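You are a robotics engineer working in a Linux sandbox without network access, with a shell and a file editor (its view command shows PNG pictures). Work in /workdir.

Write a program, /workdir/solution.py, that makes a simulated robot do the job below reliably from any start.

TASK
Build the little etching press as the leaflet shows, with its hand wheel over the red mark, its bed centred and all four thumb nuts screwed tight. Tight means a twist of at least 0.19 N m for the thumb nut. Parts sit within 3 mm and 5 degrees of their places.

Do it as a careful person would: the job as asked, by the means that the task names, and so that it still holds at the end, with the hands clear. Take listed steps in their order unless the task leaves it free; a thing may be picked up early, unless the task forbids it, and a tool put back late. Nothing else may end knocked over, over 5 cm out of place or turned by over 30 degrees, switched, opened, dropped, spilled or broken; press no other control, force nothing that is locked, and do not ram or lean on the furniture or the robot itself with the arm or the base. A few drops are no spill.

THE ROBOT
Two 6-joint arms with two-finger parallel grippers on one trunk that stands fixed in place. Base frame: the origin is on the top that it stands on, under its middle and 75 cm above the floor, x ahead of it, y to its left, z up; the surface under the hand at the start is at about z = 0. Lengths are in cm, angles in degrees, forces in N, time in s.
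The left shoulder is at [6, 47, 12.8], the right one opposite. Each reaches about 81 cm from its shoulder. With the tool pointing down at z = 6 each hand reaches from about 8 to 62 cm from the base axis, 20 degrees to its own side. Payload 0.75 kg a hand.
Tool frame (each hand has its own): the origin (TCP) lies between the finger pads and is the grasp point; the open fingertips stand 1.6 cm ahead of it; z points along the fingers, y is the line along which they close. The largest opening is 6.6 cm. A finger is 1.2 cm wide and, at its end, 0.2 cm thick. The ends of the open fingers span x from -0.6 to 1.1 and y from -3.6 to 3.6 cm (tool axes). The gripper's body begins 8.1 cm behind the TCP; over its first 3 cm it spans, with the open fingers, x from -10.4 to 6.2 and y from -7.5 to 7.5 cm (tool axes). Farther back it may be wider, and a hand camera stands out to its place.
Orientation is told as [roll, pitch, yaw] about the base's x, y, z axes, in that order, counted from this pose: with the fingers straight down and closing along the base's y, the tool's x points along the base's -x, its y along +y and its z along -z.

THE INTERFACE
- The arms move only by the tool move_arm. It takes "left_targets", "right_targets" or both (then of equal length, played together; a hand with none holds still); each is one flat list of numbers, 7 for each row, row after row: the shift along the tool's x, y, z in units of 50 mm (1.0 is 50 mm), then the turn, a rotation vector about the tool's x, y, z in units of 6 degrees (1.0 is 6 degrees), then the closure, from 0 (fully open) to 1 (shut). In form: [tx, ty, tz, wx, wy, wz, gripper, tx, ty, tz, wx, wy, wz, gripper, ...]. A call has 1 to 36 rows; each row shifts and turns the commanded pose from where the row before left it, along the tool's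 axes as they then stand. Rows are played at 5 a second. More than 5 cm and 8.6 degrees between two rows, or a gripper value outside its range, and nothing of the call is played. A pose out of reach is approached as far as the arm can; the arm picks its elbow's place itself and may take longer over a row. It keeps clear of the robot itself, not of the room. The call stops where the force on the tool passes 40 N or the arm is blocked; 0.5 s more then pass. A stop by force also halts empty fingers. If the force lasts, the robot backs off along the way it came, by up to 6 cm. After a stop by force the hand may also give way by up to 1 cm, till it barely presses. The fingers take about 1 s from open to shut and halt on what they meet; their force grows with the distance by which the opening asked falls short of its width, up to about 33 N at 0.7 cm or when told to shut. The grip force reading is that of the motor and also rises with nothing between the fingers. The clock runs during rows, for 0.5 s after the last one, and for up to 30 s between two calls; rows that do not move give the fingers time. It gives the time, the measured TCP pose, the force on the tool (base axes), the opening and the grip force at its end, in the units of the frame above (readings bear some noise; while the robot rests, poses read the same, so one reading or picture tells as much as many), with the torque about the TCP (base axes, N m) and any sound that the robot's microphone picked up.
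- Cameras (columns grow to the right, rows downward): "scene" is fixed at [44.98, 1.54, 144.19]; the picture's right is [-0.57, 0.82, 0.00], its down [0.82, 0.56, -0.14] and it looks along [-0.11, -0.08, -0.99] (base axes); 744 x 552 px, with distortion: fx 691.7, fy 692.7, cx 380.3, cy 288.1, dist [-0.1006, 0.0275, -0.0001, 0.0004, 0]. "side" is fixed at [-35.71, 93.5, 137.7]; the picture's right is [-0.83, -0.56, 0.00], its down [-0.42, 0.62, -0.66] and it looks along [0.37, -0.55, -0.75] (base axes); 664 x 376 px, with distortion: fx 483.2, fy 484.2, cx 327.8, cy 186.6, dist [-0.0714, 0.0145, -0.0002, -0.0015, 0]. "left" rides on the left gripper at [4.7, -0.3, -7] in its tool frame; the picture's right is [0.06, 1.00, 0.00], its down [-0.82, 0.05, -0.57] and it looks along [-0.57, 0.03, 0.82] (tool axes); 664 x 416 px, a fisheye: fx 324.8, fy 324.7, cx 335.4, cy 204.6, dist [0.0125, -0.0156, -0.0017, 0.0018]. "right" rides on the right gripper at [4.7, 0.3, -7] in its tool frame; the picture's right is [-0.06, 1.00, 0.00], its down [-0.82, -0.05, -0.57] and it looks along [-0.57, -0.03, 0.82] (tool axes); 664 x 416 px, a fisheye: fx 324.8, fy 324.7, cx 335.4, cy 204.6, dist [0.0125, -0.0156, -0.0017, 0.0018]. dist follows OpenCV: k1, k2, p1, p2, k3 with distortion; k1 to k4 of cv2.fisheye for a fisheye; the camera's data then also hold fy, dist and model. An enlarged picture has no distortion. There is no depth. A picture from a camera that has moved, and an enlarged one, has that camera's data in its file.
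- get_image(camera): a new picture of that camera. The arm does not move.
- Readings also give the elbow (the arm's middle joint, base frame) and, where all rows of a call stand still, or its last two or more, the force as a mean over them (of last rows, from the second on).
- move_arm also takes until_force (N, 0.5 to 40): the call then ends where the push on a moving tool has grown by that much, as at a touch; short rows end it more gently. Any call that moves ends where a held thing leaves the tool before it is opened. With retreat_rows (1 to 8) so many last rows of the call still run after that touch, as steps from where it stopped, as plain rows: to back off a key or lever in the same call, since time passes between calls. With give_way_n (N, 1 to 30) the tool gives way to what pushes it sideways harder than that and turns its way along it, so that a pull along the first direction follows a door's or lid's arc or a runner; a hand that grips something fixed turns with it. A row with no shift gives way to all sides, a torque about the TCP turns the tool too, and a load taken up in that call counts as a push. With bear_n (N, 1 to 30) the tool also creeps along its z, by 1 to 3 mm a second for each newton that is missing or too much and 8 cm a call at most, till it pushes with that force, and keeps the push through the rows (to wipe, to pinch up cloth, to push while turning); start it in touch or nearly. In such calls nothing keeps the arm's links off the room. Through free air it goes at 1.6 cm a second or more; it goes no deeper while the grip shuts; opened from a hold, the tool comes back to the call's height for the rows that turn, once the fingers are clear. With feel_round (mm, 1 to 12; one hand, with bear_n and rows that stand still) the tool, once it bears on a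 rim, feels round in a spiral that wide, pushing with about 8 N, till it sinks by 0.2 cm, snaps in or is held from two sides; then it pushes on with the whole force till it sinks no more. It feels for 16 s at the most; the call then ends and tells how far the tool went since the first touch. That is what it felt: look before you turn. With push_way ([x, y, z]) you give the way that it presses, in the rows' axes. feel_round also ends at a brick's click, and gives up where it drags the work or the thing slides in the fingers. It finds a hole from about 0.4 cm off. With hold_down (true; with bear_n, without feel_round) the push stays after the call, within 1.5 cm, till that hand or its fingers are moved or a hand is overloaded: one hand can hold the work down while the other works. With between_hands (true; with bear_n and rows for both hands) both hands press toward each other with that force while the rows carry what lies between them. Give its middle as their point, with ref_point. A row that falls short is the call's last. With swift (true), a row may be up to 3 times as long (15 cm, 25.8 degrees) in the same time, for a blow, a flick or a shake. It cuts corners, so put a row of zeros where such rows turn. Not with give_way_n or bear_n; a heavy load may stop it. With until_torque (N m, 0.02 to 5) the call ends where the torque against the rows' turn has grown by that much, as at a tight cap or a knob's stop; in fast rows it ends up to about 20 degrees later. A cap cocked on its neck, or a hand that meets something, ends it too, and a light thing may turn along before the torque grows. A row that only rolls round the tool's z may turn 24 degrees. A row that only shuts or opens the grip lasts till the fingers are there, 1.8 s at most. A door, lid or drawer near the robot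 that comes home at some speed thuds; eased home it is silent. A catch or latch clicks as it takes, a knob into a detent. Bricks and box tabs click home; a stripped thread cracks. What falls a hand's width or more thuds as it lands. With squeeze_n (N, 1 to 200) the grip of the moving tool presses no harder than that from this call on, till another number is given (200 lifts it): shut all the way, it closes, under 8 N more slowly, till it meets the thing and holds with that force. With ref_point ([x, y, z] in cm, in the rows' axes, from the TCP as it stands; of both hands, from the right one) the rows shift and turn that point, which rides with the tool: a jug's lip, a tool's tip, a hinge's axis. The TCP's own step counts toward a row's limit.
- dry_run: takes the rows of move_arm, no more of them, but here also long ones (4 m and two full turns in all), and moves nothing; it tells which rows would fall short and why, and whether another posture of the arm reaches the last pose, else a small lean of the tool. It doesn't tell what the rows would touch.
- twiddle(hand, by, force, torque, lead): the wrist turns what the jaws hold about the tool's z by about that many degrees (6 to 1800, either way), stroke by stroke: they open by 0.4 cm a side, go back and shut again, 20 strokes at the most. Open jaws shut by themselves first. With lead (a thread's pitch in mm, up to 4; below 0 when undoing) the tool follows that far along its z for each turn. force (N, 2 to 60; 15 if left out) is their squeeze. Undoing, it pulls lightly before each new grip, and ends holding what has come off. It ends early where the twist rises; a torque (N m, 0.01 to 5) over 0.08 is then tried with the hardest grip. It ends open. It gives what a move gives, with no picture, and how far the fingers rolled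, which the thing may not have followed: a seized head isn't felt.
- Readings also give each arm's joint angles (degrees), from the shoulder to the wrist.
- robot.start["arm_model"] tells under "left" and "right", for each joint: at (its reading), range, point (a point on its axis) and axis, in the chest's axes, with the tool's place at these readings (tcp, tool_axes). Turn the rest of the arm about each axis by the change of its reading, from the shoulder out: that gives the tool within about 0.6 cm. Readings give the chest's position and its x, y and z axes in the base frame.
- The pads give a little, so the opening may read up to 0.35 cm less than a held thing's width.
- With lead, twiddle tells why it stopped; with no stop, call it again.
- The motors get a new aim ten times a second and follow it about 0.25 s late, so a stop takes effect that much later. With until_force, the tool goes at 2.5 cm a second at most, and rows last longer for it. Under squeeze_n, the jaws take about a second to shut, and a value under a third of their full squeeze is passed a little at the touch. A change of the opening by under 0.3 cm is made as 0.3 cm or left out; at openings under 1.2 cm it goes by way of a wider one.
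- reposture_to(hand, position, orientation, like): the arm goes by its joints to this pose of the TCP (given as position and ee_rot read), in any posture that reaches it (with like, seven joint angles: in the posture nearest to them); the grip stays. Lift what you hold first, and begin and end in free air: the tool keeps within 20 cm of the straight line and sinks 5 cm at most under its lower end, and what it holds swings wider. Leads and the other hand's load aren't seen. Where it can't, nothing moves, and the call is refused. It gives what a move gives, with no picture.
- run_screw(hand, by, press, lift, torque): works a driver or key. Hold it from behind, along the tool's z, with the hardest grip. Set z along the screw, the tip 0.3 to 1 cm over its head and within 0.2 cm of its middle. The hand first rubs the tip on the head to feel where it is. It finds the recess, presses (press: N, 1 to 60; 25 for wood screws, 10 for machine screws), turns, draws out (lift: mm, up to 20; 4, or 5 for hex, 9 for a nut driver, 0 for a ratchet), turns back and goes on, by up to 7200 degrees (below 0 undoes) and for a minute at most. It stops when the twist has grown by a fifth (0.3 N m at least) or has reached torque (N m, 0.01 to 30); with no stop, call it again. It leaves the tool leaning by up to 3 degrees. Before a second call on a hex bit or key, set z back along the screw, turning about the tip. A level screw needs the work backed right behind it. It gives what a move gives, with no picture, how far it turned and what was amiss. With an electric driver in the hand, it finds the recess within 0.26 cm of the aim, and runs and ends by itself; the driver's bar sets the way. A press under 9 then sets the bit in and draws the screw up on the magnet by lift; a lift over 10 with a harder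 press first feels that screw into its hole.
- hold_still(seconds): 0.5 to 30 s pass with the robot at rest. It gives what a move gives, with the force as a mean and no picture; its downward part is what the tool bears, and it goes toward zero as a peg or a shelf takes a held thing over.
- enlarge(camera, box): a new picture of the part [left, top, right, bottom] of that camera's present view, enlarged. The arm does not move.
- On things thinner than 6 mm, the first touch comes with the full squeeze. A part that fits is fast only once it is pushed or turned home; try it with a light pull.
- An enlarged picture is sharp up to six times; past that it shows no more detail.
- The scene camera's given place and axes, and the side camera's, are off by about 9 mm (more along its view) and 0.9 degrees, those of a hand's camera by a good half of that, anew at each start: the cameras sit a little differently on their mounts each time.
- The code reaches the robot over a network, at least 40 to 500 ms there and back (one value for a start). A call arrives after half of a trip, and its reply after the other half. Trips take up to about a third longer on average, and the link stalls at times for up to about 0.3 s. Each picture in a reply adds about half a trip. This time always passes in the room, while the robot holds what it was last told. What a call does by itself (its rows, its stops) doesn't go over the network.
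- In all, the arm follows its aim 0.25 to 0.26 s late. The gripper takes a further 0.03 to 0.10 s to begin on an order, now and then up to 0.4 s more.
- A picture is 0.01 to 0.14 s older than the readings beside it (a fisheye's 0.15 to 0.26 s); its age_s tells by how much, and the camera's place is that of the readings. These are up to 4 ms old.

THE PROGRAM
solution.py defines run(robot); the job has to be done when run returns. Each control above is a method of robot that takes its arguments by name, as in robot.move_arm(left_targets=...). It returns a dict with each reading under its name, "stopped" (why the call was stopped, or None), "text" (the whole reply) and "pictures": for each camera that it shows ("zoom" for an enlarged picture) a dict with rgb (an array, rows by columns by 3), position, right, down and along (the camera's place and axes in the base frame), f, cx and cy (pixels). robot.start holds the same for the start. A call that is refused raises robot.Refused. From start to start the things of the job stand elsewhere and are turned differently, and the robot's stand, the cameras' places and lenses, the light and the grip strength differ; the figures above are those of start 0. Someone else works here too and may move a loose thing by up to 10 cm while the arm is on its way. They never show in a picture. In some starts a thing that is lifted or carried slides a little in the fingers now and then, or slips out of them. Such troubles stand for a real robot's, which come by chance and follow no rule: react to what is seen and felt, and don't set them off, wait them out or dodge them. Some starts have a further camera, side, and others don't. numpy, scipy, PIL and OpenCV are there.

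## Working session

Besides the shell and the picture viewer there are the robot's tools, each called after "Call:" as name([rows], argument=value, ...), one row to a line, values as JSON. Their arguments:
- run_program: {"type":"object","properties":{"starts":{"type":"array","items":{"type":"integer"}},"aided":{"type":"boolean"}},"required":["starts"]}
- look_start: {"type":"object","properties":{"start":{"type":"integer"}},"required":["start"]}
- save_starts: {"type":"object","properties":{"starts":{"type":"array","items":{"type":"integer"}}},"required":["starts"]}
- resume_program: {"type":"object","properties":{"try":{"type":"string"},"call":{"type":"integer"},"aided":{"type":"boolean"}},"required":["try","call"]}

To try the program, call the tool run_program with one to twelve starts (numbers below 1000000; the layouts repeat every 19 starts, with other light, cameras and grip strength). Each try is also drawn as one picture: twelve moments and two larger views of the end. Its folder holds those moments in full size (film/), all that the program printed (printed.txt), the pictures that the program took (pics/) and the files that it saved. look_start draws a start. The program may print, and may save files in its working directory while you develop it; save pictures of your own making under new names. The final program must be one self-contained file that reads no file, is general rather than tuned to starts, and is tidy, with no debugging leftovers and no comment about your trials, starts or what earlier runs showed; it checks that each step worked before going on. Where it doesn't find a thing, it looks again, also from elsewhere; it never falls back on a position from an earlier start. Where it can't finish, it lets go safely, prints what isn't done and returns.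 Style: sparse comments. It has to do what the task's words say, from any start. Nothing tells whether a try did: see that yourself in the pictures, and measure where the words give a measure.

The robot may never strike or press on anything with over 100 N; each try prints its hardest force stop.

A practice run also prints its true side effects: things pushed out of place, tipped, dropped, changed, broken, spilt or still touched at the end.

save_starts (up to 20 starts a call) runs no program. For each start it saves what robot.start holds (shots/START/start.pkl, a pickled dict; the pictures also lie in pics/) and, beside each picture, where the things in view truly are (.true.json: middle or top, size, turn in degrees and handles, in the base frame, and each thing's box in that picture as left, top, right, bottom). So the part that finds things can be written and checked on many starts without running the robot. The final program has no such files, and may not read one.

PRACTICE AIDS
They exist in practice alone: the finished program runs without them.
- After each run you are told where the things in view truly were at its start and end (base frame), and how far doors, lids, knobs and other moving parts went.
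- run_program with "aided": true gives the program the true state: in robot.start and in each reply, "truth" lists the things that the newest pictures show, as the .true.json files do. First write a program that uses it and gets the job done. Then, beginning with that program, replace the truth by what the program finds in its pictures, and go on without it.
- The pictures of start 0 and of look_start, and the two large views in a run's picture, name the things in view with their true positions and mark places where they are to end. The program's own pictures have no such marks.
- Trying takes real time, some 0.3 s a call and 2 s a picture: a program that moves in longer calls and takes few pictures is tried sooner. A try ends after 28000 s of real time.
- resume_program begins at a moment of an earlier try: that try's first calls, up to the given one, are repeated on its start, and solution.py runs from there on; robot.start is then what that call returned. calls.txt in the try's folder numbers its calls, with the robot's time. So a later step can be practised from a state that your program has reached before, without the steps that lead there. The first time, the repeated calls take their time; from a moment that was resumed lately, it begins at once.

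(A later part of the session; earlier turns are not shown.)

```bash
cd /workdir && cat src/40_arm.py
```

```text
# ---------------------------------------------------------------- the arms

HAND = np.array([[0.0, 0, 1], [0, 1, 0], [-1, 0, 0]])


def forward(Q, lengths):
    """Tool poses, from the shoulder, for rows of waist, shoulder, elbow and three wrist angles."""
    Q = np.atleast_2d(Q)
    upper = Rotation.from_euler("ZY", Q[:, :2], degrees=True)
    fore = Rotation.from_euler("ZY", np.c_[Q[:, 0], Q[:, 1] + Q[:, 2]], degrees=True)
    hand = fore * Rotation.from_euler("XYX", Q[:, 3:], degrees=True)
    T = np.tile(np.eye(4), (len(Q), 1, 1))
    T[:, :3, :3] = hand.as_matrix() @ HAND
    T[:, :3, 3] = sum(length * link.apply(X) for length, link in zip(lengths, (upper, fore, hand)))
    return T


def inverse(T, lengths):
    """The angles with the elbow up and the wrist bent down; nan where out of reach."""
    T = np.reshape(T, (-1, 4, 4))
    a, b, c = lengths
    W = T[:, :3, 3] - c * T[:, :3, 2]
    with np.errstate(invalid="ignore"):
        elbow = np.arccos((norm(W) ** 2 - a * a - b * b) / (2 * a * b))
    waist = np.arctan2(W[:, 1], W[:, 0])
    shoulder = -np.arctan2(W[:, 2], norm(W[:, :2])) - np.arctan2(b * np.sin(elbow), a + b * np.cos(elbow))
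    M = Rotation.from_euler("ZY", np.c_[waist, np.nan_to_num(shoulder + elbow)]).inv().as_matrix() @ T[:, :3, :3] @ HAND.T
    wrist = np.arctan2(M[:, 1, 0], -M[:, 2, 0]), np.arccos(np.clip(M[:, 0, 0], -1, 1)), np.arctan2(M[:, 0, 1], M[:, 0, 2])
    return np.degrees(np.column_stack([waist, shoulder, elbow, *wrist]))


class Link:
    """The robot, with its newest readings."""

    def __init__(self, robot):
        self.robot, self.last, self.still = robot, dict(robot.start), True

    def call(self, control, **arguments):
        reply = getattr(self.robot, control)(**arguments)
        self.last.update(reply)
        self.still = control in ("hold_still", "get_image", "enlarge")
        return reply

    def picture(self, camera, box=None):
        if not self.still:
            self.call("hold_still", seconds=0.5)
        if box is None:
            return View(self.call("get_image", camera=camera)["pictures"][camera])
        return View(self.call("enlarge", camera=camera, box=[int(round(v)) for v in box])["pictures"]["zoom"])


class Body:
    """An arm's true geometry: how its joints' zeros, its foot and its camera differ from what is read."""

    DOUBT = np.r_[0.7, 0.7, 0.7, 2, 2, 1.5, 1, 1, 0.2, 0.3, 0.3, 0.4, 0.4, 0.7, 0.35, 0.35, 0.35, 4, 4, 8]

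    def __init__(self, shoulder, lengths, camera):
        self.shoulder, self.lengths, self.stated = shoulder, lengths, camera
        self.sightings, self.agreed = [], 0
        self.set(np.zeros(20))

    def set(self, x):
        self.x, self.zero = x, x[:6]
        self.foot = frame(self.shoulder + x[6:9], rot([x[9], x[10], 0]))
        self.camera = self.stated @ frame(x[11:14], rot(x[14:17]))

    def poses(self, Q):
        return self.foot @ forward(Q + self.zero, self.lengths)

    def joints(self, T):
        return inverse(inv(self.foot) @ np.asarray(T), self.lengths) - self.zero

    def learn(self, q, eye, fit, B, settled):
        """Takes in a fit of the base, seen from the camera pose eye at the joint angles q. Gives the base's pose."""
        noise = fit.cov + np.diag(np.repeat([0.02, 0.05], 3) ** 2)
        self.sightings.append((q, inv(fit.T) @ eye, np.linalg.inv(np.linalg.cholesky(noise))))
        Q, eyes, weight = map(np.array, zip(*self.sightings))

        def base():
            return B if settled else frame(B[:3, 3] + [*self.x[17:19], 0], rot(Z * self.x[19]) @ B[:3, :3])

        def misfit(x):
            self.set(x * self.DOUBT)
            T, seen = self.poses(Q) @ self.camera, base() @ eyes
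            turn = Rotation.from_matrix(seen[:, :3, :3] @ T[:, :3, :3].transpose(0, 2, 1)).as_rotvec(degrees=True)
            return np.r_[np.einsum("nij,nj->ni", weight, np.c_[seen[:, :3, 3] - T[:, :3, 3], turn]).ravel(), x]

        best = least_squares(misfit, np.r_[self.x[:17], 0, 0, 0] / self.DOUBT, loss="soft_l1", f_scale=2.5, max_nfev=25)
        misses = np.abs(misfit(best.x)[:-20]).reshape(-1, 6).max(1)
        self.agreed = int(np.sum(misses < 6))
        return base()


class Stopped(Exception):
    """A move did not go through."""


class Arm:
    """One arm: its rows, the sag and friction of its joints, and its camera."""

    def __init__(self, link, name):
        self.link, self.name = link, name
        model = link.last["arm_model"][name]
        points = np.array(model["point"])
        self.shoulder = points[1] + link.last["chest position"]
        self.side = np.sign(self.shoulder[1])
        self.lengths = norm(np.diff([points[1], points[3], points[5], model["tcp"]], axis=0))
        self.lens = View(link.last["pictures"][name])
        self.body = Body(self.shoulder, self.lengths, inv(self.reading) @ self.lens.T)
        real = [0, 1, 3, 4, 5, 6]
        self.limits = np.array(model["range"])[real].T + (self.q - np.array(model["at"])[real]) * [0, 1, 1, 0, 1, 0]
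        self.closure = 0.0
        self.order = self.aim = None
        self.way, self.bias = np.zeros(6), np.zeros(6)

    def read(self, key):
        return self.link.last[f"{self.name}_{key}"]

    @property
    def reading(self):
        return frame(self.read("position"), Rotation.from_euler("xyz", self.read("ee_rot"), degrees=True).as_matrix() @ DOWN)

    @property
    def q(self):
        return inverse(shifted(self.reading, -self.shoulder), self.lengths)[0]

    @property
    def pose(self):
        return self.body.poses(self.q)[0]

    def lead(self, Q, way):
        """By how much the aim has to lead the joints, against weight and friction."""
        Q = np.atleast_2d(Q)
        upper, fore, roll, pitch = np.radians([Q[:, 1], Q[:, 1] + Q[:, 2], Q[:, 3], Q[:, 4]])
        out = np.cos(fore) * np.cos(pitch) - np.sin(fore) * np.sin(pitch) * np.cos(roll)
        upper, fore, none = np.cos(upper), np.cos(fore), 0 * out
        sag = np.c_[none, -1.08 * upper - 0.5 * fore - 0.3 * out, -0.65 * fore - 0.3 * out,
                    0.6 * np.sin(roll) * np.sin(pitch), -0.35 * out, none]
        return sag + way * (np.array([0.21, 0.3, 0.28, 0.1, 0.1, 0.36]) + 0.42 * np.abs(sag))

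    def command(self, control, **arguments):
        try:
            reply = self.link.call(control, **arguments)
        except self.link.robot.Refused as refusal:
            raise Stopped(str(refusal))
        if reply["stopped"] or any("out of reach" in key for key in reply):
            self.order = None
            raise Stopped(reply["stopped"] or "out of reach")
        return reply

    def anchor(self):
        """Gives the arm a known commanded pose where it stands."""
        self.way, self.bias = np.zeros(6), np.zeros(6)
        self.aim = self.q + self.lead(self.q, 0)[0]
        order = shifted(forward(self.aim, self.lengths)[0], self.shoulder)
        angles = Rotation.from_matrix(order[:3, :3] @ DOWN).as_euler("xyz", degrees=True)
        self.command("reposture_to", hand=self.name, position=order[:3, 3].tolist(), orientation=angles.tolist(),
                     like=list(self.read("joint angles")))
        self.order = order

    def play(self, aims, **options):
        rows = []
        for T in frame(self.shoulder) @ forward(aims, self.lengths):
            for pose in between(self.order, T, 4.9, 8.4):
                step = inv(self.order) @ pose
                rows += [*step[:3, 3] / 5, *rotvec(step) / 6, self.closure]
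                self.order = pose
        self.aim = np.atleast_2d(aims)[-1]
        for i in range(0, len(rows), 7 * 36):
            self.command("move_arm", **{f"{self.name}_targets": [float(v) for v in rows[i:i + 7 * 36]]}, **options)

    def follow(self, Q, speed=3.5, rest=0):
        """Goes along a path of joint angles, at up to speed cm a row."""
        if self.order is None:
            self.anchor()
        Q = np.r_[[self.q], np.atleast_2d(Q)]
        if not np.isfinite(Q).all():
            raise Stopped("out of reach")
        T = forward(Q, self.lengths)
        turn = Rotation.from_matrix(T[1:, :3, :3] @ T[:-1, :3, :3].transpose(0, 2, 1)).magnitude()
        rows = np.r_[0, np.cumsum(np.maximum(norm(np.diff(T[:, :3, 3], axis=0)) / speed, np.degrees(turn) / 7) + 1e-6)]
        pace = np.r_[0.5, np.ones(int(rows[-1])), 0.4] if rows[-1] > 1 else np.ones(1)
        at = np.r_[0, np.cumsum(pace)] / pace.sum() * rows[-1]
        Q = np.column_stack([np.interp(at, rows, joint) for joint in Q.T])
        aims, mark = [], Q[0]
        for q in Q[1:]:
            moved = np.abs(q - mark) > [0.03, 0.04, 0.05, 0.1, 0.1, 0.15]
            self.way, mark = np.where(moved, np.sign(q - mark), self.way), np.where(moved, q, mark)
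            aims.append(q + self.lead(q, self.way)[0] + self.bias)
        self.play(aims + aims[-1:] * rest)

    def roll(self, by, pace=23.9, **options):
        """Turns the last joint alone. Returns False where until_torque ends that."""
        if self.order is None:
            self.anchor()
        n = 1 + int(abs(by) / pace)
        self.aim, self.order = self.aim + np.r_[np.zeros(5), by], self.order @ frame(R=rot(Z * by))
        try:
            self.command("move_arm", **{f"{self.name}_targets": [0, 0, 0, 0, 0, float(by / n / 6), self.closure] * n}, **options)
        except Stopped as stop:
            if "torque grew" not in str(stop):
                raise
            return False
        return True

    def trim(self):
        """In free air: takes up what the readings show of the lead that is needed."""
        if self.order is not None:
            self.bias = np.clip(self.aim - self.q - self.lead(self.q, self.way)[0], -2, 2)

    def glide(self, T, speed=2.0, rest=0):
        self.follow(self.body.joints(between(self.pose, T, 0.5, 2)), speed, rest)

    def settle(self, T, points, within, tries=5):
        """Brings points that ride with the tool to where they are at T, to within so much along x, y and z."""
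        for i in range(tries):
            if (np.abs(apply(T, points) - apply(self.pose, points)) < np.multiply(within, 1 + 0.06 * i)).all():
                return
            self.trim()
            self.glide(T)
            if norm(T[:3, 3] - self.pose[:3, 3]) > 0.85:
                raise Stopped("something is in the way")

    def lower(self, T, points, speed):
        """Goes down to T. Returns whether the points that ride with the tool came down with it."""
        self.trim()
        self.glide(T, speed)
        return (apply(self.pose, points) - apply(T, points)).mean(0)[2] < 0.5

    def grip(self, opening, **options):
        if self.order is None:
            self.anchor()
        self.closure = float(np.clip(1 - opening / OPEN, 0, 1))
        self.play([self.aim], **options)
        return self.read("grip_width")

    def mount(self, view, q):
        view.T = self.body.poses(q)[0] @ self.body.camera
        view.blind = [(finger_shape(round(self.read("grip_width"), 1)), inv(self.body.camera))]
        return view

    def look(self, box=None):
        view = self.link.picture(self.name, box)
        view.q = self.q
        return self.mount(view, self.q)

    def study(self, points):
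        """A whole picture, and one enlarged round the points."""
        view = self.look()
        uv = np.clip(view.project(points), 0, view.size)
        half = np.clip(0.55 * np.ptp(uv, axis=0).max() + 25, 70, 170)
        middle = np.clip((uv.min(0) + uv.max(0)) / 2, half, view.size - half)
        return [view, self.look([*(middle - half), *(middle + half)])]
```

```bash
cd /workdir && cat src/50_plan.py
```

```text
# ---------------------------------------------------------------- free space

CRUISE = 14.5    # the hand and its load travel above this height


class Space:
    """What the arms have to keep clear of."""

    def __init__(self, arms):
        self.arms, self.things, self.B = arms, [], None
        self.outer, self.far = 59.5, 52.0
        self.table, self.mat, self.heights = np.ones(Chart.SIZE, bool), *np.zeros((2, *Chart.SIZE))
        stand = Shape().drum(O, 40 * Z, 5.0)
        for arm in arms:
            foot = arm.shoulder * [1, 1, 0]
            stand.drum(foot, foot + 0.6 * Z, 10.5).drum(foot, foot + 17 * Z, 7.8)
        self.stand, self.vacant = [(stand, frame())], []

    def placed(self, skip=()):
        base = [] if self.B is None else [(BASE.shape, self.B)]
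        return base + [(thing.shape, thing.T) for thing in self.things if thing not in skip]

    def cradles(self):
        return self.vacant + [(thing.kind.cradle, thing.T) for thing in self.things if thing.cradled]

    def take(self, thing):
        self.things.remove(thing)
        self.vacant += [(thing.kind.cradle, thing.T)] * thing.cradled
        thing.cradled = False

    def on_base(self, thing):
        return (np.abs((inv(self.B) @ thing.T)[:2, 3]) < [10, 7.5]).all()

    def press(self):
        """The base with the parts that are in their seats."""
        shape = Shape().include(BASE.shape)
        for thing in self.things:
            if thing.seated:
                shape.include(thing.shape, inv(self.B) @ thing.T)
        return shape

    def rebase(self, T):
        """Sets the base flat at T, with what is on it."""
        B = frame((*T[:2, 3], PLATE), rot(Z * heading(T[:3, 0])))
        for thing in filter(self.on_base, self.things):
            thing.T = B @ inv(self.B) @ thing.T
        self.B, self.heights = B, np.where(Chart.apart([(BASE.shape, B)]) == 0, PLATE, MAT * self.mat)

    def height(self, shape, poses):
        hull = shape.hull @ poses[..., :3, :3].swapaxes(-1, -2) + poses[..., None, :3, 3]
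        return (hull[..., 2] - self.heights[Chart.cell(hull)]).min(-1)

    def room(self, arm, Q):
        """How much room the joint limits, the elbow, the forearm and the arm's foot leave; below 0 where there is none."""
        Q = np.atleast_2d(Q)
        lo = np.maximum(arm.limits[0] + 3, [-180, -180, 17, -110, 18, -180])
        hi = np.minimum(arm.limits[1] - 3, [180, 180, 155, 110, 180, 180])
        waist, upper, fore = np.radians([Q[:, 0], Q[:, 1], Q[:, 1] + Q[:, 2]])
        out, up = arm.lengths[0] * np.cos(upper), arm.shoulder[2] - arm.lengths[0] * np.sin(upper)
        room = np.where(out < 0, self.outer - 7.5 - arm.side * (arm.shoulder[1] + out * np.sin(waist)), 9)
        posts = [] if self.B is None else [(apply(self.B, (x, y, POST_TOP)), 0.4) for x in (-3, 3) for y in (-5, 5)]
        for top, r in [(99 * Z, 5.0)] + posts:
            x, y, _ = top - arm.shoulder
            along, aside = x * np.cos(waist) + y * np.sin(waist) - out, y * np.cos(waist) - x * np.sin(waist)
            run = np.clip(along / np.maximum(np.cos(fore), 0.05), 0, arm.lengths[1])
            room = np.minimum(room, np.maximum(np.hypot(along - run * np.cos(fore), aside) - r, up - run * np.sin(fore) - top[2]) - 4)
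        T = forward(np.nan_to_num(Q), arm.lengths)
        sideways, outward = np.einsum("nij,ni->jn", T[:, :2, 1:3], unit(T[:, :2, 3]))
        low = T[:, 2, 3] + arm.shoulder[2]
        needed = 11.3 + 5 * np.abs(sideways) + np.interp(outward, (-0.55, -0.3, 0.2), (0, 0.6, 8)) * np.interp(low, (4, 8), (1, 0.3))
        room = np.minimum(room, np.maximum(2 * (norm(T[:, :2, 3]) - needed), low - 11))
        return np.nan_to_num(np.minimum(np.minimum(Q - lo, hi - Q).min(1) / 3, room), nan=-9)

    def clearance(self, shape, poses, skip=(), cap=1.5):
        """How far a shape at each of the poses stays from the things and from the edges of the work place."""
        poses = np.reshape(poses, (-1, 4, 4))
        points = np.concatenate([apply(T, other.skin) for other, T in self.stand + self.cradles() + self.placed(skip)])
        hull = shape.hull @ poses[:, :3, :3].transpose(0, 2, 1) + poses[:, None, :3, 3]
        points = points[((points > hull.min((0, 1)) - cap) & (points < hull.max((0, 1)) + cap)).all(1)]
        slope = (self.far + 0.7 * hull[..., 2] - hull[..., 0]) * 0.8
        clear = np.minimum(slope, self.outer - np.abs(hull[..., 1])).min(1).clip(max=cap)
        for i, T in enumerate(poses):
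            near = points[((points > hull[i].min(0) - cap) & (points < hull[i].max(0) + cap)).all(1)]
            if len(near) and clear[i] > 0:
                clear[i] = min(clear[i], shape.distance(apply(inv(T), near), cap).min())
        return clear

    def spots(self, count=5):
        """Free places on the table that both arms reach."""
        P = np.array([(x, y, 0.0) for x in np.arange(8, 40, 2) for y in np.arange(-24, 25, 3)])
        points = np.concatenate([apply(T, shape.skin) for shape, T in self.stand + self.cradles() + self.placed()])
        points = points[points[:, 2] < 5][:, :2]
        ring = Chart.cell(P[:, None] + circle(O, Z, 3.5, 12)[0])
        worth = np.array([min(norm(points - p[:2]).min(), 9) for p in P])
        worth -= 0.3 * np.max([norm(P - arm.shoulder) for arm in self.arms], 0)
        worth -= 99 * ((np.ptp(self.heights[ring], axis=1) > 0) | ~self.table[ring].all(1))
        found = []
        for _ in range(count):
            found.append(P[worth.argmax()] + Z * self.heights[Chart.cell(P[worth.argmax()])])
            worth -= 20 * (norm(P - found[-1]) < 4.5)
        return found

    def route(self, arm, shape, goal):
        """A path of joint angles to goal that goes up and over everything, or None."""
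        a, b, _ = arm.lengths

        def polar(q):
            upper, fore = np.radians([q[1], q[1] + q[2]])
            return np.r_[q[0], a * np.cos(upper) + b * np.cos(fore), -a * np.sin(upper) - b * np.sin(fore), q[3], q[1] + q[2] + q[4], q[5]]

        def joints(P):
            elbow = np.arccos(np.clip((P[:, 1] ** 2 + P[:, 2] ** 2 - a * a - b * b) / (2 * a * b), -1, 1))
            shoulder = np.degrees(-np.arctan2(P[:, 2], P[:, 1]) - np.arctan2(b * np.sin(elbow), a + b * np.cos(elbow)))
            return np.c_[P[:, 0], shoulder, np.degrees(elbow), P[:, 3], P[:, 4] - shoulder - np.degrees(elbow), P[:, 5]]

        def lowest(P):
            T = arm.body.poses(joints(P))
            return (T[:, 2, :3] @ shape.hull.T).min(1) + T[:, 2, 3]

        def raised(p, by):
            h = p[2] + max(by, 0)
            p = np.r_[p[0], np.clip(p[1], 29, np.sqrt((a + b - 1.2) ** 2 - h * h)), h, p[3:]]
            p[4] -= max(0, joints(p[None])[0, 4] - arm.limits[1, 4] + 6)
            return p

        def spare(Q):
            poses = arm.body.poses(Q)
            return np.minimum(self.clearance(shape, poses), self.height(shape, poses))

        first, last = polar(arm.q), polar(goal)
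        paths = [[first, last]] if norm(arm.body.poses(goal)[0, :3, 3] - arm.pose[:3, 3]) < 8 or lowest(np.linspace(first, last, 9)).min() > CRUISE else []
        for extra, direct in itertools.product((0, 2, 5, 9), (0, 0.5)):
            ends = [raised(p, CRUISE + extra - lowest(p[None])[0]) for p in (first, last)]
            bends = [np.r_[p[:2], p[2] + direct * (end[2] - p[2]), p[3:]] for p, end in zip((first, last), ends)]
            paths.append([first, bends[0], *ends, bends[1], last])
        least = min(1.0, *spare([arm.q, goal])) - 0.15
        for points in paths:
            P = np.concatenate([np.linspace(p, n, 3 + int(norm((n - p) * [0.6, 0.8, 0.8, 0.3, 0.3, 0.15])))[1:] for p, n in zip(points, points[1:])])
            Q = joints(P)
            if self.room(arm, Q).min() > min(-0.5, self.room(arm, arm.q)[0] - 0.5) and spare(Q).min() >= least:
                return Q
        return None


# ---------------------------------------------------------------- grasps

class Move:
    """One visit of a hand to a stop: the part's pose there, the tool's, and the opening to come or leave with."""

    def __init__(self, stop, arm, pose, tool, width, opening, up):
        self.stop, self.arm, self.pose, self.tool = stop, arm, pose, tool
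        self.width, self.opening, self.up = width, opening, up
        self.hover = self.above(stop.lift)

    def above(self, height):
        return shifted(self.pose @ self.tool, self.up * height)


class Stop:
    """A place where a part is taken or left, with a cost for each of its poses there and each hold (arm and grasp)."""

    def __init__(self, plan, T, lift, thing=None, seat=None):
        self.plan, self.space, self.lift, self.thing, self.seat = plan, plan.space, lift, thing, seat
        self.poses, self.moves = T @ plan.kind.turns, {}
        tools = self.poses[:, None] @ plan.grasps
        self.ups = np.broadcast_to(Z, (*tools.shape[:2], 3))
        if thing and not thing.cradled and not self.space.on_base(thing):
            self.ups = tools[..., :3, 2] / np.minimum(tools[..., 2, 2:3], -0.1)
        elif thing:
            self.ups = unit(Z - tools[..., :3, 1] * tools[..., 2, 1:2])
        hovers = tools.copy()
        hovers[..., :3, 3] += lift * self.ups
        lean = np.degrees(np.arccos(np.clip(-tools[..., 2, 2], -1, 1)))
        screwed = seat is not None and seat.kind is NUT
        ok = (lean < (8 if screwed else 58)) & (np.abs(tools[..., 2, 1]) < 0.25)
        cost = np.full((len(self.poses), 2, len(plan.grasps)), np.inf)
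        for i, arm in enumerate(self.space.arms if ok.any() else ()):
            low, high = arm.body.joints(tools[ok]), arm.body.joints(hovers[ok])
            room = np.minimum(self.space.room(arm, low), self.space.room(arm, high))
            price = (lean[ok] / (18 if seat else 25)) ** 2 + (np.clip(48 - high[:, 2], 0, 99) / 18) ** 2 + 0.3 * np.clip(3 - room, 0, 3)
            price += (high[:, 5] + 180) / 60 if screwed else 0
            if seat or thing:
                price += 0.4 * ~alike(hovers[ok], arm.pose)
                price += sum(2.5 * alike(tools[ok], T) for other, T in plan.failures if other is arm)
            cost[:, i][ok] = np.where(room > 0, price, np.inf)
        self.cost = cost.reshape(len(self.poses), -1)

    def move(self, hold):
        """The cheapest way to use a hold here, or None if a look at its way in has just made it dearer."""
        key = self.cost[:, hold].argmin(), hold
        if key not in self.moves:
            self.moves[key], more = self.weigh(*key)
            self.cost[key] += more
            if more > 0.05:
                return None
        return self.moves[key]

    def weigh(self, k, hold):
        space, plan = self.space, self.plan
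        i, g = divmod(hold, len(plan.grasps))
        pose, width = self.poses[k], plan.widths[g]
        T, up = pose @ plan.grasps[g], self.ups[k, g]
        heights = np.r_[0.1, 0.35, 0.6, 0.9, 1.3, np.arange(2, self.lift + 0.5)]
        path = np.array([shifted(T, up * h) for h in heights])
        best = None, np.inf
        for margin in (0.8, 0.45) if self.thing else (0.45,):
            opening = round(min(width + 2 * margin, OPEN), 1)
            clear = space.clearance(hand_shape(opening), path, plan.things if self.seat else [self.thing])
            if self.seat:
                clear = np.minimum.accumulate(clear[::-1])[::-1][:5 if self.seat.threaded else 2]
                prices = np.where(clear > 0.03, 1.2 * heights[:len(clear)] + 6 * np.clip(0.6 - clear, 0, 1) ** 2, np.inf)
                rise, price = heights[prices.argmin()], prices.min()
            else:
                lowest = space.height(plan.kind.shape, pose)
                rise = max(0, 0.12 + np.clip(lowest, -0.3, 0) - space.height(hand_shape(opening), T))
                price = 5 * rise + 4 * np.clip(0.9 - clear.min(), 0, 1) ** 2 + 0.5 * (margin < 0.5 and self.thing is not None)
                if rise > 0.5 or clear.min() < 0.03:
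                    price = np.inf
                if not self.thing and (abs(lowest) > 0.05 or space.clearance(plan.kind.shape, pose)[0] < 1.4):
                    price = np.inf
            if price < best[1]:
                move = Move(self, space.arms[i], pose, plan.grasps[g], width, opening, up)
                move.rise = rise
                best = move, price
        return best


def alike(poses, T):
    return (norm(poses[..., :3, 3] - T[:3, 3]) < 2.5) & (np.sum(poses[..., :3, :3] * T[:3, :3], (-1, -2)) > 2.85)


class Plan:
    """The cheapest chain of grasps that takes a part to its seat, by way of the table to turn it or to change hands."""

    RELAY = 4.0

    def __init__(self, space, seat, things, load, failures):
        self.space, self.kind, self.things, self.failures = space, seat.kind, things, failures
        self.grasps = np.array(self.kind.grasps + ([load.grasp] if load else []))
        self.widths = self.kind.widths + ([load.width] if load else [])
        self.held = (space.arms.index(load.arm) + 1) * len(self.grasps) - 1 if load else None
        self.stops = [Stop(self, space.B @ seat.T, seat.lift, seat=seat)]
        self.sources = [] if load else [Stop(self, thing.T, self.lift(thing), thing) for thing in things]
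        self.moves, self.cost = self.search()
        if self.cost > self.RELAY + 1:
            self.stops += self.relays()
            self.moves, self.cost = self.search()

    def lift(self, thing):
        return max(5.5, self.space.on_base(thing) * (PLATE + POST_TOP + 1.4 - apply(thing.T, thing.shape.hull)[:, 2].min()))

    def relays(self):
        return [Stop(self, self.kind.lying(rest, *spot, yaw), 5.0) for spot in self.space.spots()
                for rest in self.kind.rests for yaw in self.kind.yaws(rest, 30)]

    def aside(self):
        """The cheapest way to lay the load on the table."""
        stops, move = self.relays(), None
        while not move:
            stop = min(stops, key=lambda stop: stop.cost[:, self.held].min())
            if np.isinf(stop.cost[:, self.held].min()):
                raise Stopped("no free place")
            move = stop.move(self.held)
        return move

    def search(self):
        least = np.array([stop.cost.min(0) for stop in self.stops])
        while True:
            value = np.r_[0, np.full(len(least) - 1, np.inf)]
            for _ in range(5):
                onward = (least + value[:, None]).min(0)
                value[1:] = self.RELAY + (least[1:] + onward).min(1, initial=np.inf)
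            if self.sources:
                totals = np.array([source.cost.min(0) + onward for source in self.sources])
                source, hold = np.unravel_index(totals.argmin(), totals.shape)
                total, moves = totals.min(), [(self.sources[source], hold)]
            else:
                hold, total, moves = self.held, onward[self.held], []
            if total > 60:
                return [], np.inf
            visited = []
            while 0 not in visited and len(visited) < 5:
                visited.append((least[:, hold] + value).argmin())
                moves.append((self.stops[visited[-1]], hold))
                if visited[-1]:
                    hold = (least[visited[-1]] + onward).argmin()
                    moves.append((self.stops[visited[-1]], hold))
            moves = [stop.move(hold) for stop, hold in moves]
            if all(moves):
                return moves, total
            least[visited] = [self.stops[i].cost.min(0) for i in visited]
```

```bash
cd /workdir && sed -n 1,260p src/60_job.py
```

```text
# ---------------------------------------------------------------- the job

class Unfinished(Exception):
    """The job cannot go on."""


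class Load:
    """What a hand holds; grasp is the tool's pose in the part's frame."""

    def __init__(self, arm, thing, grasp, width):
        self.arm, self.thing, self.grasp, self.width = arm, thing, grasp, width

    @property
    def pose(self):
        return self.arm.pose @ inv(self.grasp)


class Job:
    def __init__(self, robot):
        self.link = Link(robot)
        self.arms = [Arm(self.link, name) for name in ("left", "right")]
        self.space = Space(self.arms)
        self.seats = leaflet()
        self.load, self.out, self.failures = None, set(self.arms), []

    # moving about

    def carried(self, arm):
        shape = hand_shape(round(arm.read("grip_width"), 1))
        if self.load and self.load.arm is arm:
            shape = Shape().include(shape).include(self.load.thing.shape, inv(self.load.grasp))
        return shape

    def nearest(self, point):
        return min(self.arms, key=lambda arm: norm(point - arm.shoulder))

    def travel(self, arm, T):
        for other in self.out - {arm}:
            self.park(other)
        self.out.add(arm)
        self.go(arm, T)

    def go(self, arm, T):
        goal = arm.body.joints(T)[0]
        path = self.space.route(arm, self.carried(arm), goal) if np.isfinite(goal).all() else None
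        if path is None:
            raise Stopped("no free way")
        arm.bias[:] = 0
        arm.follow(path)

    def park(self, arm):
        self.go(arm, frame((33, 42 * arm.side, 25), DOWN))
        self.out.discard(arm)

    def back_off(self, arm):
        """Up, and away from the arm's foot, as far as the arm reaches or till it is over everything."""
        arm.order, T = None, arm.pose
        lowest, out = apply(T, self.carried(arm).hull)[:, 2].min(), (T[:3, 3] - arm.shoulder) * [1, 1, 0]
        up = Z + 0.6 * unit(out) * (norm(out) < 17)
        path = arm.body.joints([shifted(T, h * up) for h in np.arange(0.5, max(CRUISE - lowest, 1), 0.5)])
        path = path[np.cumprod(path[:, 2] > 12) > 0]
        with contextlib.suppress(Stopped):
            if len(path):
                arm.follow(path, 1.5)

    # looking round

    def vantage(self, arm, point, spin, out, aside):
        for lean in range(0, 40, 5):
            R = rot(Z * heading(point - arm.shoulder)) @ rot([aside, -out - lean, 0]) @ rot(Z * spin) @ DOWN
            T = frame(point - R @ (arm.body.camera[:3, 3] + [-8, 0, 22.5]), R)
            T[2, 3] = max(T[2, 3], 17.5)
            if self.space.room(arm, arm.body.joints(T))[0] > 0 and self.space.clearance(self.carried(arm), T)[0] > 1:
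                return T
        raise Stopped("no such view")

    def spot_base(self, view):
        """Looks for the base where it is expected, and else by its red mark."""
        fits, eye, press = [], view.T[:3, 3], self.space.press()
        held = [(self.load.thing.shape, self.load.pose)] if self.load else []
        for _ in range(0 if self.space.B is None else 3):
            fits.append(Fit([view], press, self.space.B, loose(0.5, 2.5), eye, held))
            if fits[-1].score > 0.55:
                break
        else:
            chart = Chart([view])
            for (x, y, yaw), more in itertools.product(chart.guesses(MARK, MARK.rests[0], chart.shown, 4), (0, 180)):
                T = frame((x, y, PLATE), rot(Z * (yaw + more))) @ frame(6.8 * Y)
                fits.append(Fit([view], press, T, loose((0.5, 0.5, 1), (3, 3, 6)), np.array([x, y, PLATE]), held))
        for fit in sorted(fits, key=lambda fit: -fit.score)[:1]:
            fit = Fit([view], press, fit.T, loose(0.5, 2.0), eye, held, search=False)
            if fit.score > 0.5 and fit.count > 90:
                return fit
        return None

    def circle_base(self, arm):
        """Views of the base from one side after another, each with its fit or None."""
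        angles = [(0, 5, 0), (70, 30, 0), (140, 15, 25), (60, 10, -25), (-60, 35, 15), (-130, 10, -20), (-50, 10, 28)]
        for i, (spin, out, aside) in enumerate(angles + list(RNG.uniform((-150, 0, -28), (150, 35, 28), (14, 3)))):
            guess = np.array([32, 6 * arm.side, PLATE]) + min(i, 6) * RNG.uniform(-2, 2, 3) * [1, 2, 0]
            try:
                self.travel(arm, self.vantage(arm, (guess if self.space.B is None else self.space.B[:3, 3]) + 3 * Z, spin, out, aside))
            except Stopped:
                continue
            view = arm.look()
            yield view, self.spot_base(view)
        raise Unfinished("the press's base was not found")

    def calibrate(self, arm):
        """Learns the arm's true geometry from the base. Returns the views."""
        space, views, settled = self.space, [], self.space.B is not None
        for view, fit in self.circle_base(arm):
            views.append(view)
            if fit:
                if space.B is None:
                    space.rebase(fit.T)
                space.B = arm.body.learn(view.q, view.T, fit, space.B, settled)
            if arm.body.agreed >= 7:
                return [arm.mount(view, view.q) for view in views]

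    def survey(self, arm, cells, views=(), height=23):
        """Takes pictures till all the cells have been seen well."""
        space, views = self.space, list(views)

        def worth(view):
            return ramp(view.sharpness(cells, space.stand + space.placed()[:1]), 0.55, 0.8)

        seen, options, chosen = np.max([np.zeros(len(cells))] + [worth(view) for view in views], 0), [], []
        for cell in cells[RNG.integers(len(cells), size=260)]:
            R = rot(Z * heading(cell - arm.shoulder)) @ rot(Y * RNG.uniform(-12, 25)) @ rot(Z * RNG.uniform(0, 360)) @ DOWN
            reach = np.clip(norm((cell - arm.shoulder)[:2]) + RNG.uniform(-8, 8), 22, 46)
            T = frame(arm.shoulder * [1, 1, 0] + reach * unit((cell - arm.shoulder) * [1, 1, 0]) + height * Z, R)
            q = arm.body.joints(T)[0]
            if space.room(arm, q)[0] > 0.5 and space.clearance(hand_shape(OPEN), T)[0] > 1:
                options.append((T, worth(arm.mount(arm.lens, q))))
        while options and len(chosen) < 9:
            T, gain = max(options, key=lambda option: np.maximum(option[1] - seen, 0).sum())
            if np.maximum(gain - seen, 0).sum() < 3:
                break
            chosen.append(T)
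            seen = np.maximum(seen, gain)
        while chosen:
            T = chosen.pop(np.argmin(norm((arm.body.joints(chosen) - arm.q) * [2, 1, 1, 1, 1, 1])))
            try:
                self.travel(arm, T)
                views.append(arm.look())
            except Stopped:
                self.back_off(arm)
        return views

    def cells(self, arm):
        P = np.array([(x, y, 1.0) for x in range(0, 57, 2) for y in range(-59, 60, 2)])
        return P[(P[:, 1] * arm.side > -8) & (self.space.stand[0][0].distance(P * [1, 1, 0.3]) > 0.5)
                 & ((P[:, 0] > 10) | (np.abs(P[:, 1]) < 45)) & self.space.table[Chart.cell(P)]]

    def note(self, chart, kind):
        """Adds the parts of a kind that the chart shows and that are not known yet."""
        space = self.space
        for form in filter(None, (kind.cradled, kind)):
            missing = kind.count - sum(thing.kind is kind for thing in space.things)
            area = space.table & (chart.grid[..., 0] > -1)
            known = space.placed() + space.cradles() * (form is kind)
            for fit in chart.find(form, missing, area, space.heights, known) if missing else ():
                space.things.append(Thing(kind, fit.T, form is not kind))
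                reach = apply(fit.T, kind.shape.hull)
                space.far, space.outer = max(space.far, reach[:, 0].max() + 2), max(space.outer, np.abs(reach[:, 1]).max() + 4.5)

    def explore(self):
        views = []
        for arm in self.arms:
            arm.grip(OPEN)
        for arm in self.arms[::-1]:
            views += self.survey(arm, self.cells(arm), self.calibrate(arm))
        self.stock(Chart(views))

    def stock(self, chart):
        space = self.space
        space.table, space.mat = chart.ground(space.B)
        space.rebase(space.B)
        for kind in KINDS:
            self.note(chart, kind)

    def search(self, kind, near=None):
        """Looks for a missing part, first round where it was and then everywhere. Returns whether one was found."""
        space = self.space
        known = sum(thing.kind is kind for thing in space.things)
        arms = sorted(self.arms, key=lambda arm: 0 if near is None else norm(near - arm.shoulder))
        rounds = [(arm, height, 200) for height in (22, 18) for arm in arms]
        for arm, height, radius in ([] if near is None else [(arms[0], 18, 13)]) + rounds:
            cells = self.cells(arm)
            cells = cells if near is None else cells[norm(cells - near) < radius]
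            if len(cells):
                arm.grip(OPEN)
                self.note(Chart(self.survey(arm, cells, height=height)), kind)
            if sum(thing.kind is kind for thing in space.things) > known:
                return True
        return False

    # close looks

    def refind(self, arm, thing):
        """Renews a loose part's pose from the hand's camera."""
        space, kind = self.space, thing.kind
        arm.grip(OPEN)
        chart = Chart(arm.study(apply(thing.T, kind.shape.hull)))
        hints = [thing.T] + [thing.T @ frame(R=rot(180 * X))] * (kind in (BLOCK, NUT))
        near = norm(chart.grid - thing.T[:3, 3] * [1, 1, 0]) < 3.5
        fits = chart.find(kind.cradled if thing.cradled else kind, 1, near, space.heights, space.placed([thing]), hints)
        if not fits or fits[0].score < 0.44:
            self.lost(thing)
        elif kind is TOP and fits[0].T[:3, 1] @ thing.T[:3, 1] < 0:    # the wheel can be out of view
            thing.T = fits[0].T @ frame(R=HALF[1])
        else:
            thing.T = fits[0].T

    def lost(self, thing):
        self.space.take(thing)
        self.search(thing.kind, thing.T[:3, 3] * [1, 1, 0])

    def base_seen(self, arm, views):
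        """The motion from where the base should be to where these views put it. A base that has slid is followed."""
        space = self.space
        held = [(self.load.thing.shape, self.load.pose)] if self.load else []

        def close():
            return Fit(views, BASE.shape, space.B, loose(0.06, 0.2), views[0].T[:3, 3], space.placed()[1:] + held, search=False)

        fit = close()
        if fit.score < 0.47:
            wide = Fit(views, space.press(), space.B, loose((0.5, 0.5, 0.05), (0.15, 0.15, 2.5)), others=held)
            space.rebase((wide if wide.score > 0.47 else next(fit for _, fit in self.circle_base(arm) if fit)).T)
            fit = close()
        return fit.T @ inv(space.B) if fit.score > 0.35 else frame()

    def inspect(self):
        """Renews the pose of the load in the fingers. Returns the views, or None if it is not seen there."""
        load, arm = self.load, self.load.arm
        shape, pad = load.thing.shape, apply(arm.pose, (PAD, 0, 0.9))
        views = arm.study(apply(load.pose, shape.hull))
        fits = [Fit(views, shape, load.pose, loose((0.2, 0.08, 0.2), (1.5, 3, 1.5), arm.pose), pad)]
        for tip in (0, 12, -12, 25, -25, 40, -40) * (fits[0].score < 0.5):
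            T = twist(np.r_[O, arm.pose[:3, 1] * tip], pad) @ load.pose
            fits.append(Fit(views, shape, T, loose((0.7, 0.1, 0.4), (2, 6, 2), arm.pose), pad))
        best = max(fits, key=lambda fit: fit.score)
        if best.score < 0.35:
            return None
        load.grasp = inv(best.T) @ arm.pose
        return views

    def check_seat(self, arm, thing, seat):
        """Looks whether the part has come to rest in its seat, or else where it is."""
        space, shape = self.space, thing.shape
        arm.grip(OPEN)
        views = arm.study(apply(thing.T, shape.hull))
        error, place = self.base_seen(arm, views), thing.T
        others = [(other, error @ T) for other, T in space.placed([thing])]
        best = Fit(views, shape, error @ place, loose(seat.play, 0.7), others=others)
        if best.score < 0.6:
            rivals = [Fit(views, shape, shifted(error @ place, rise * Z), loose((0.2, 0.2, 0.3), 4.0), others=others)
```

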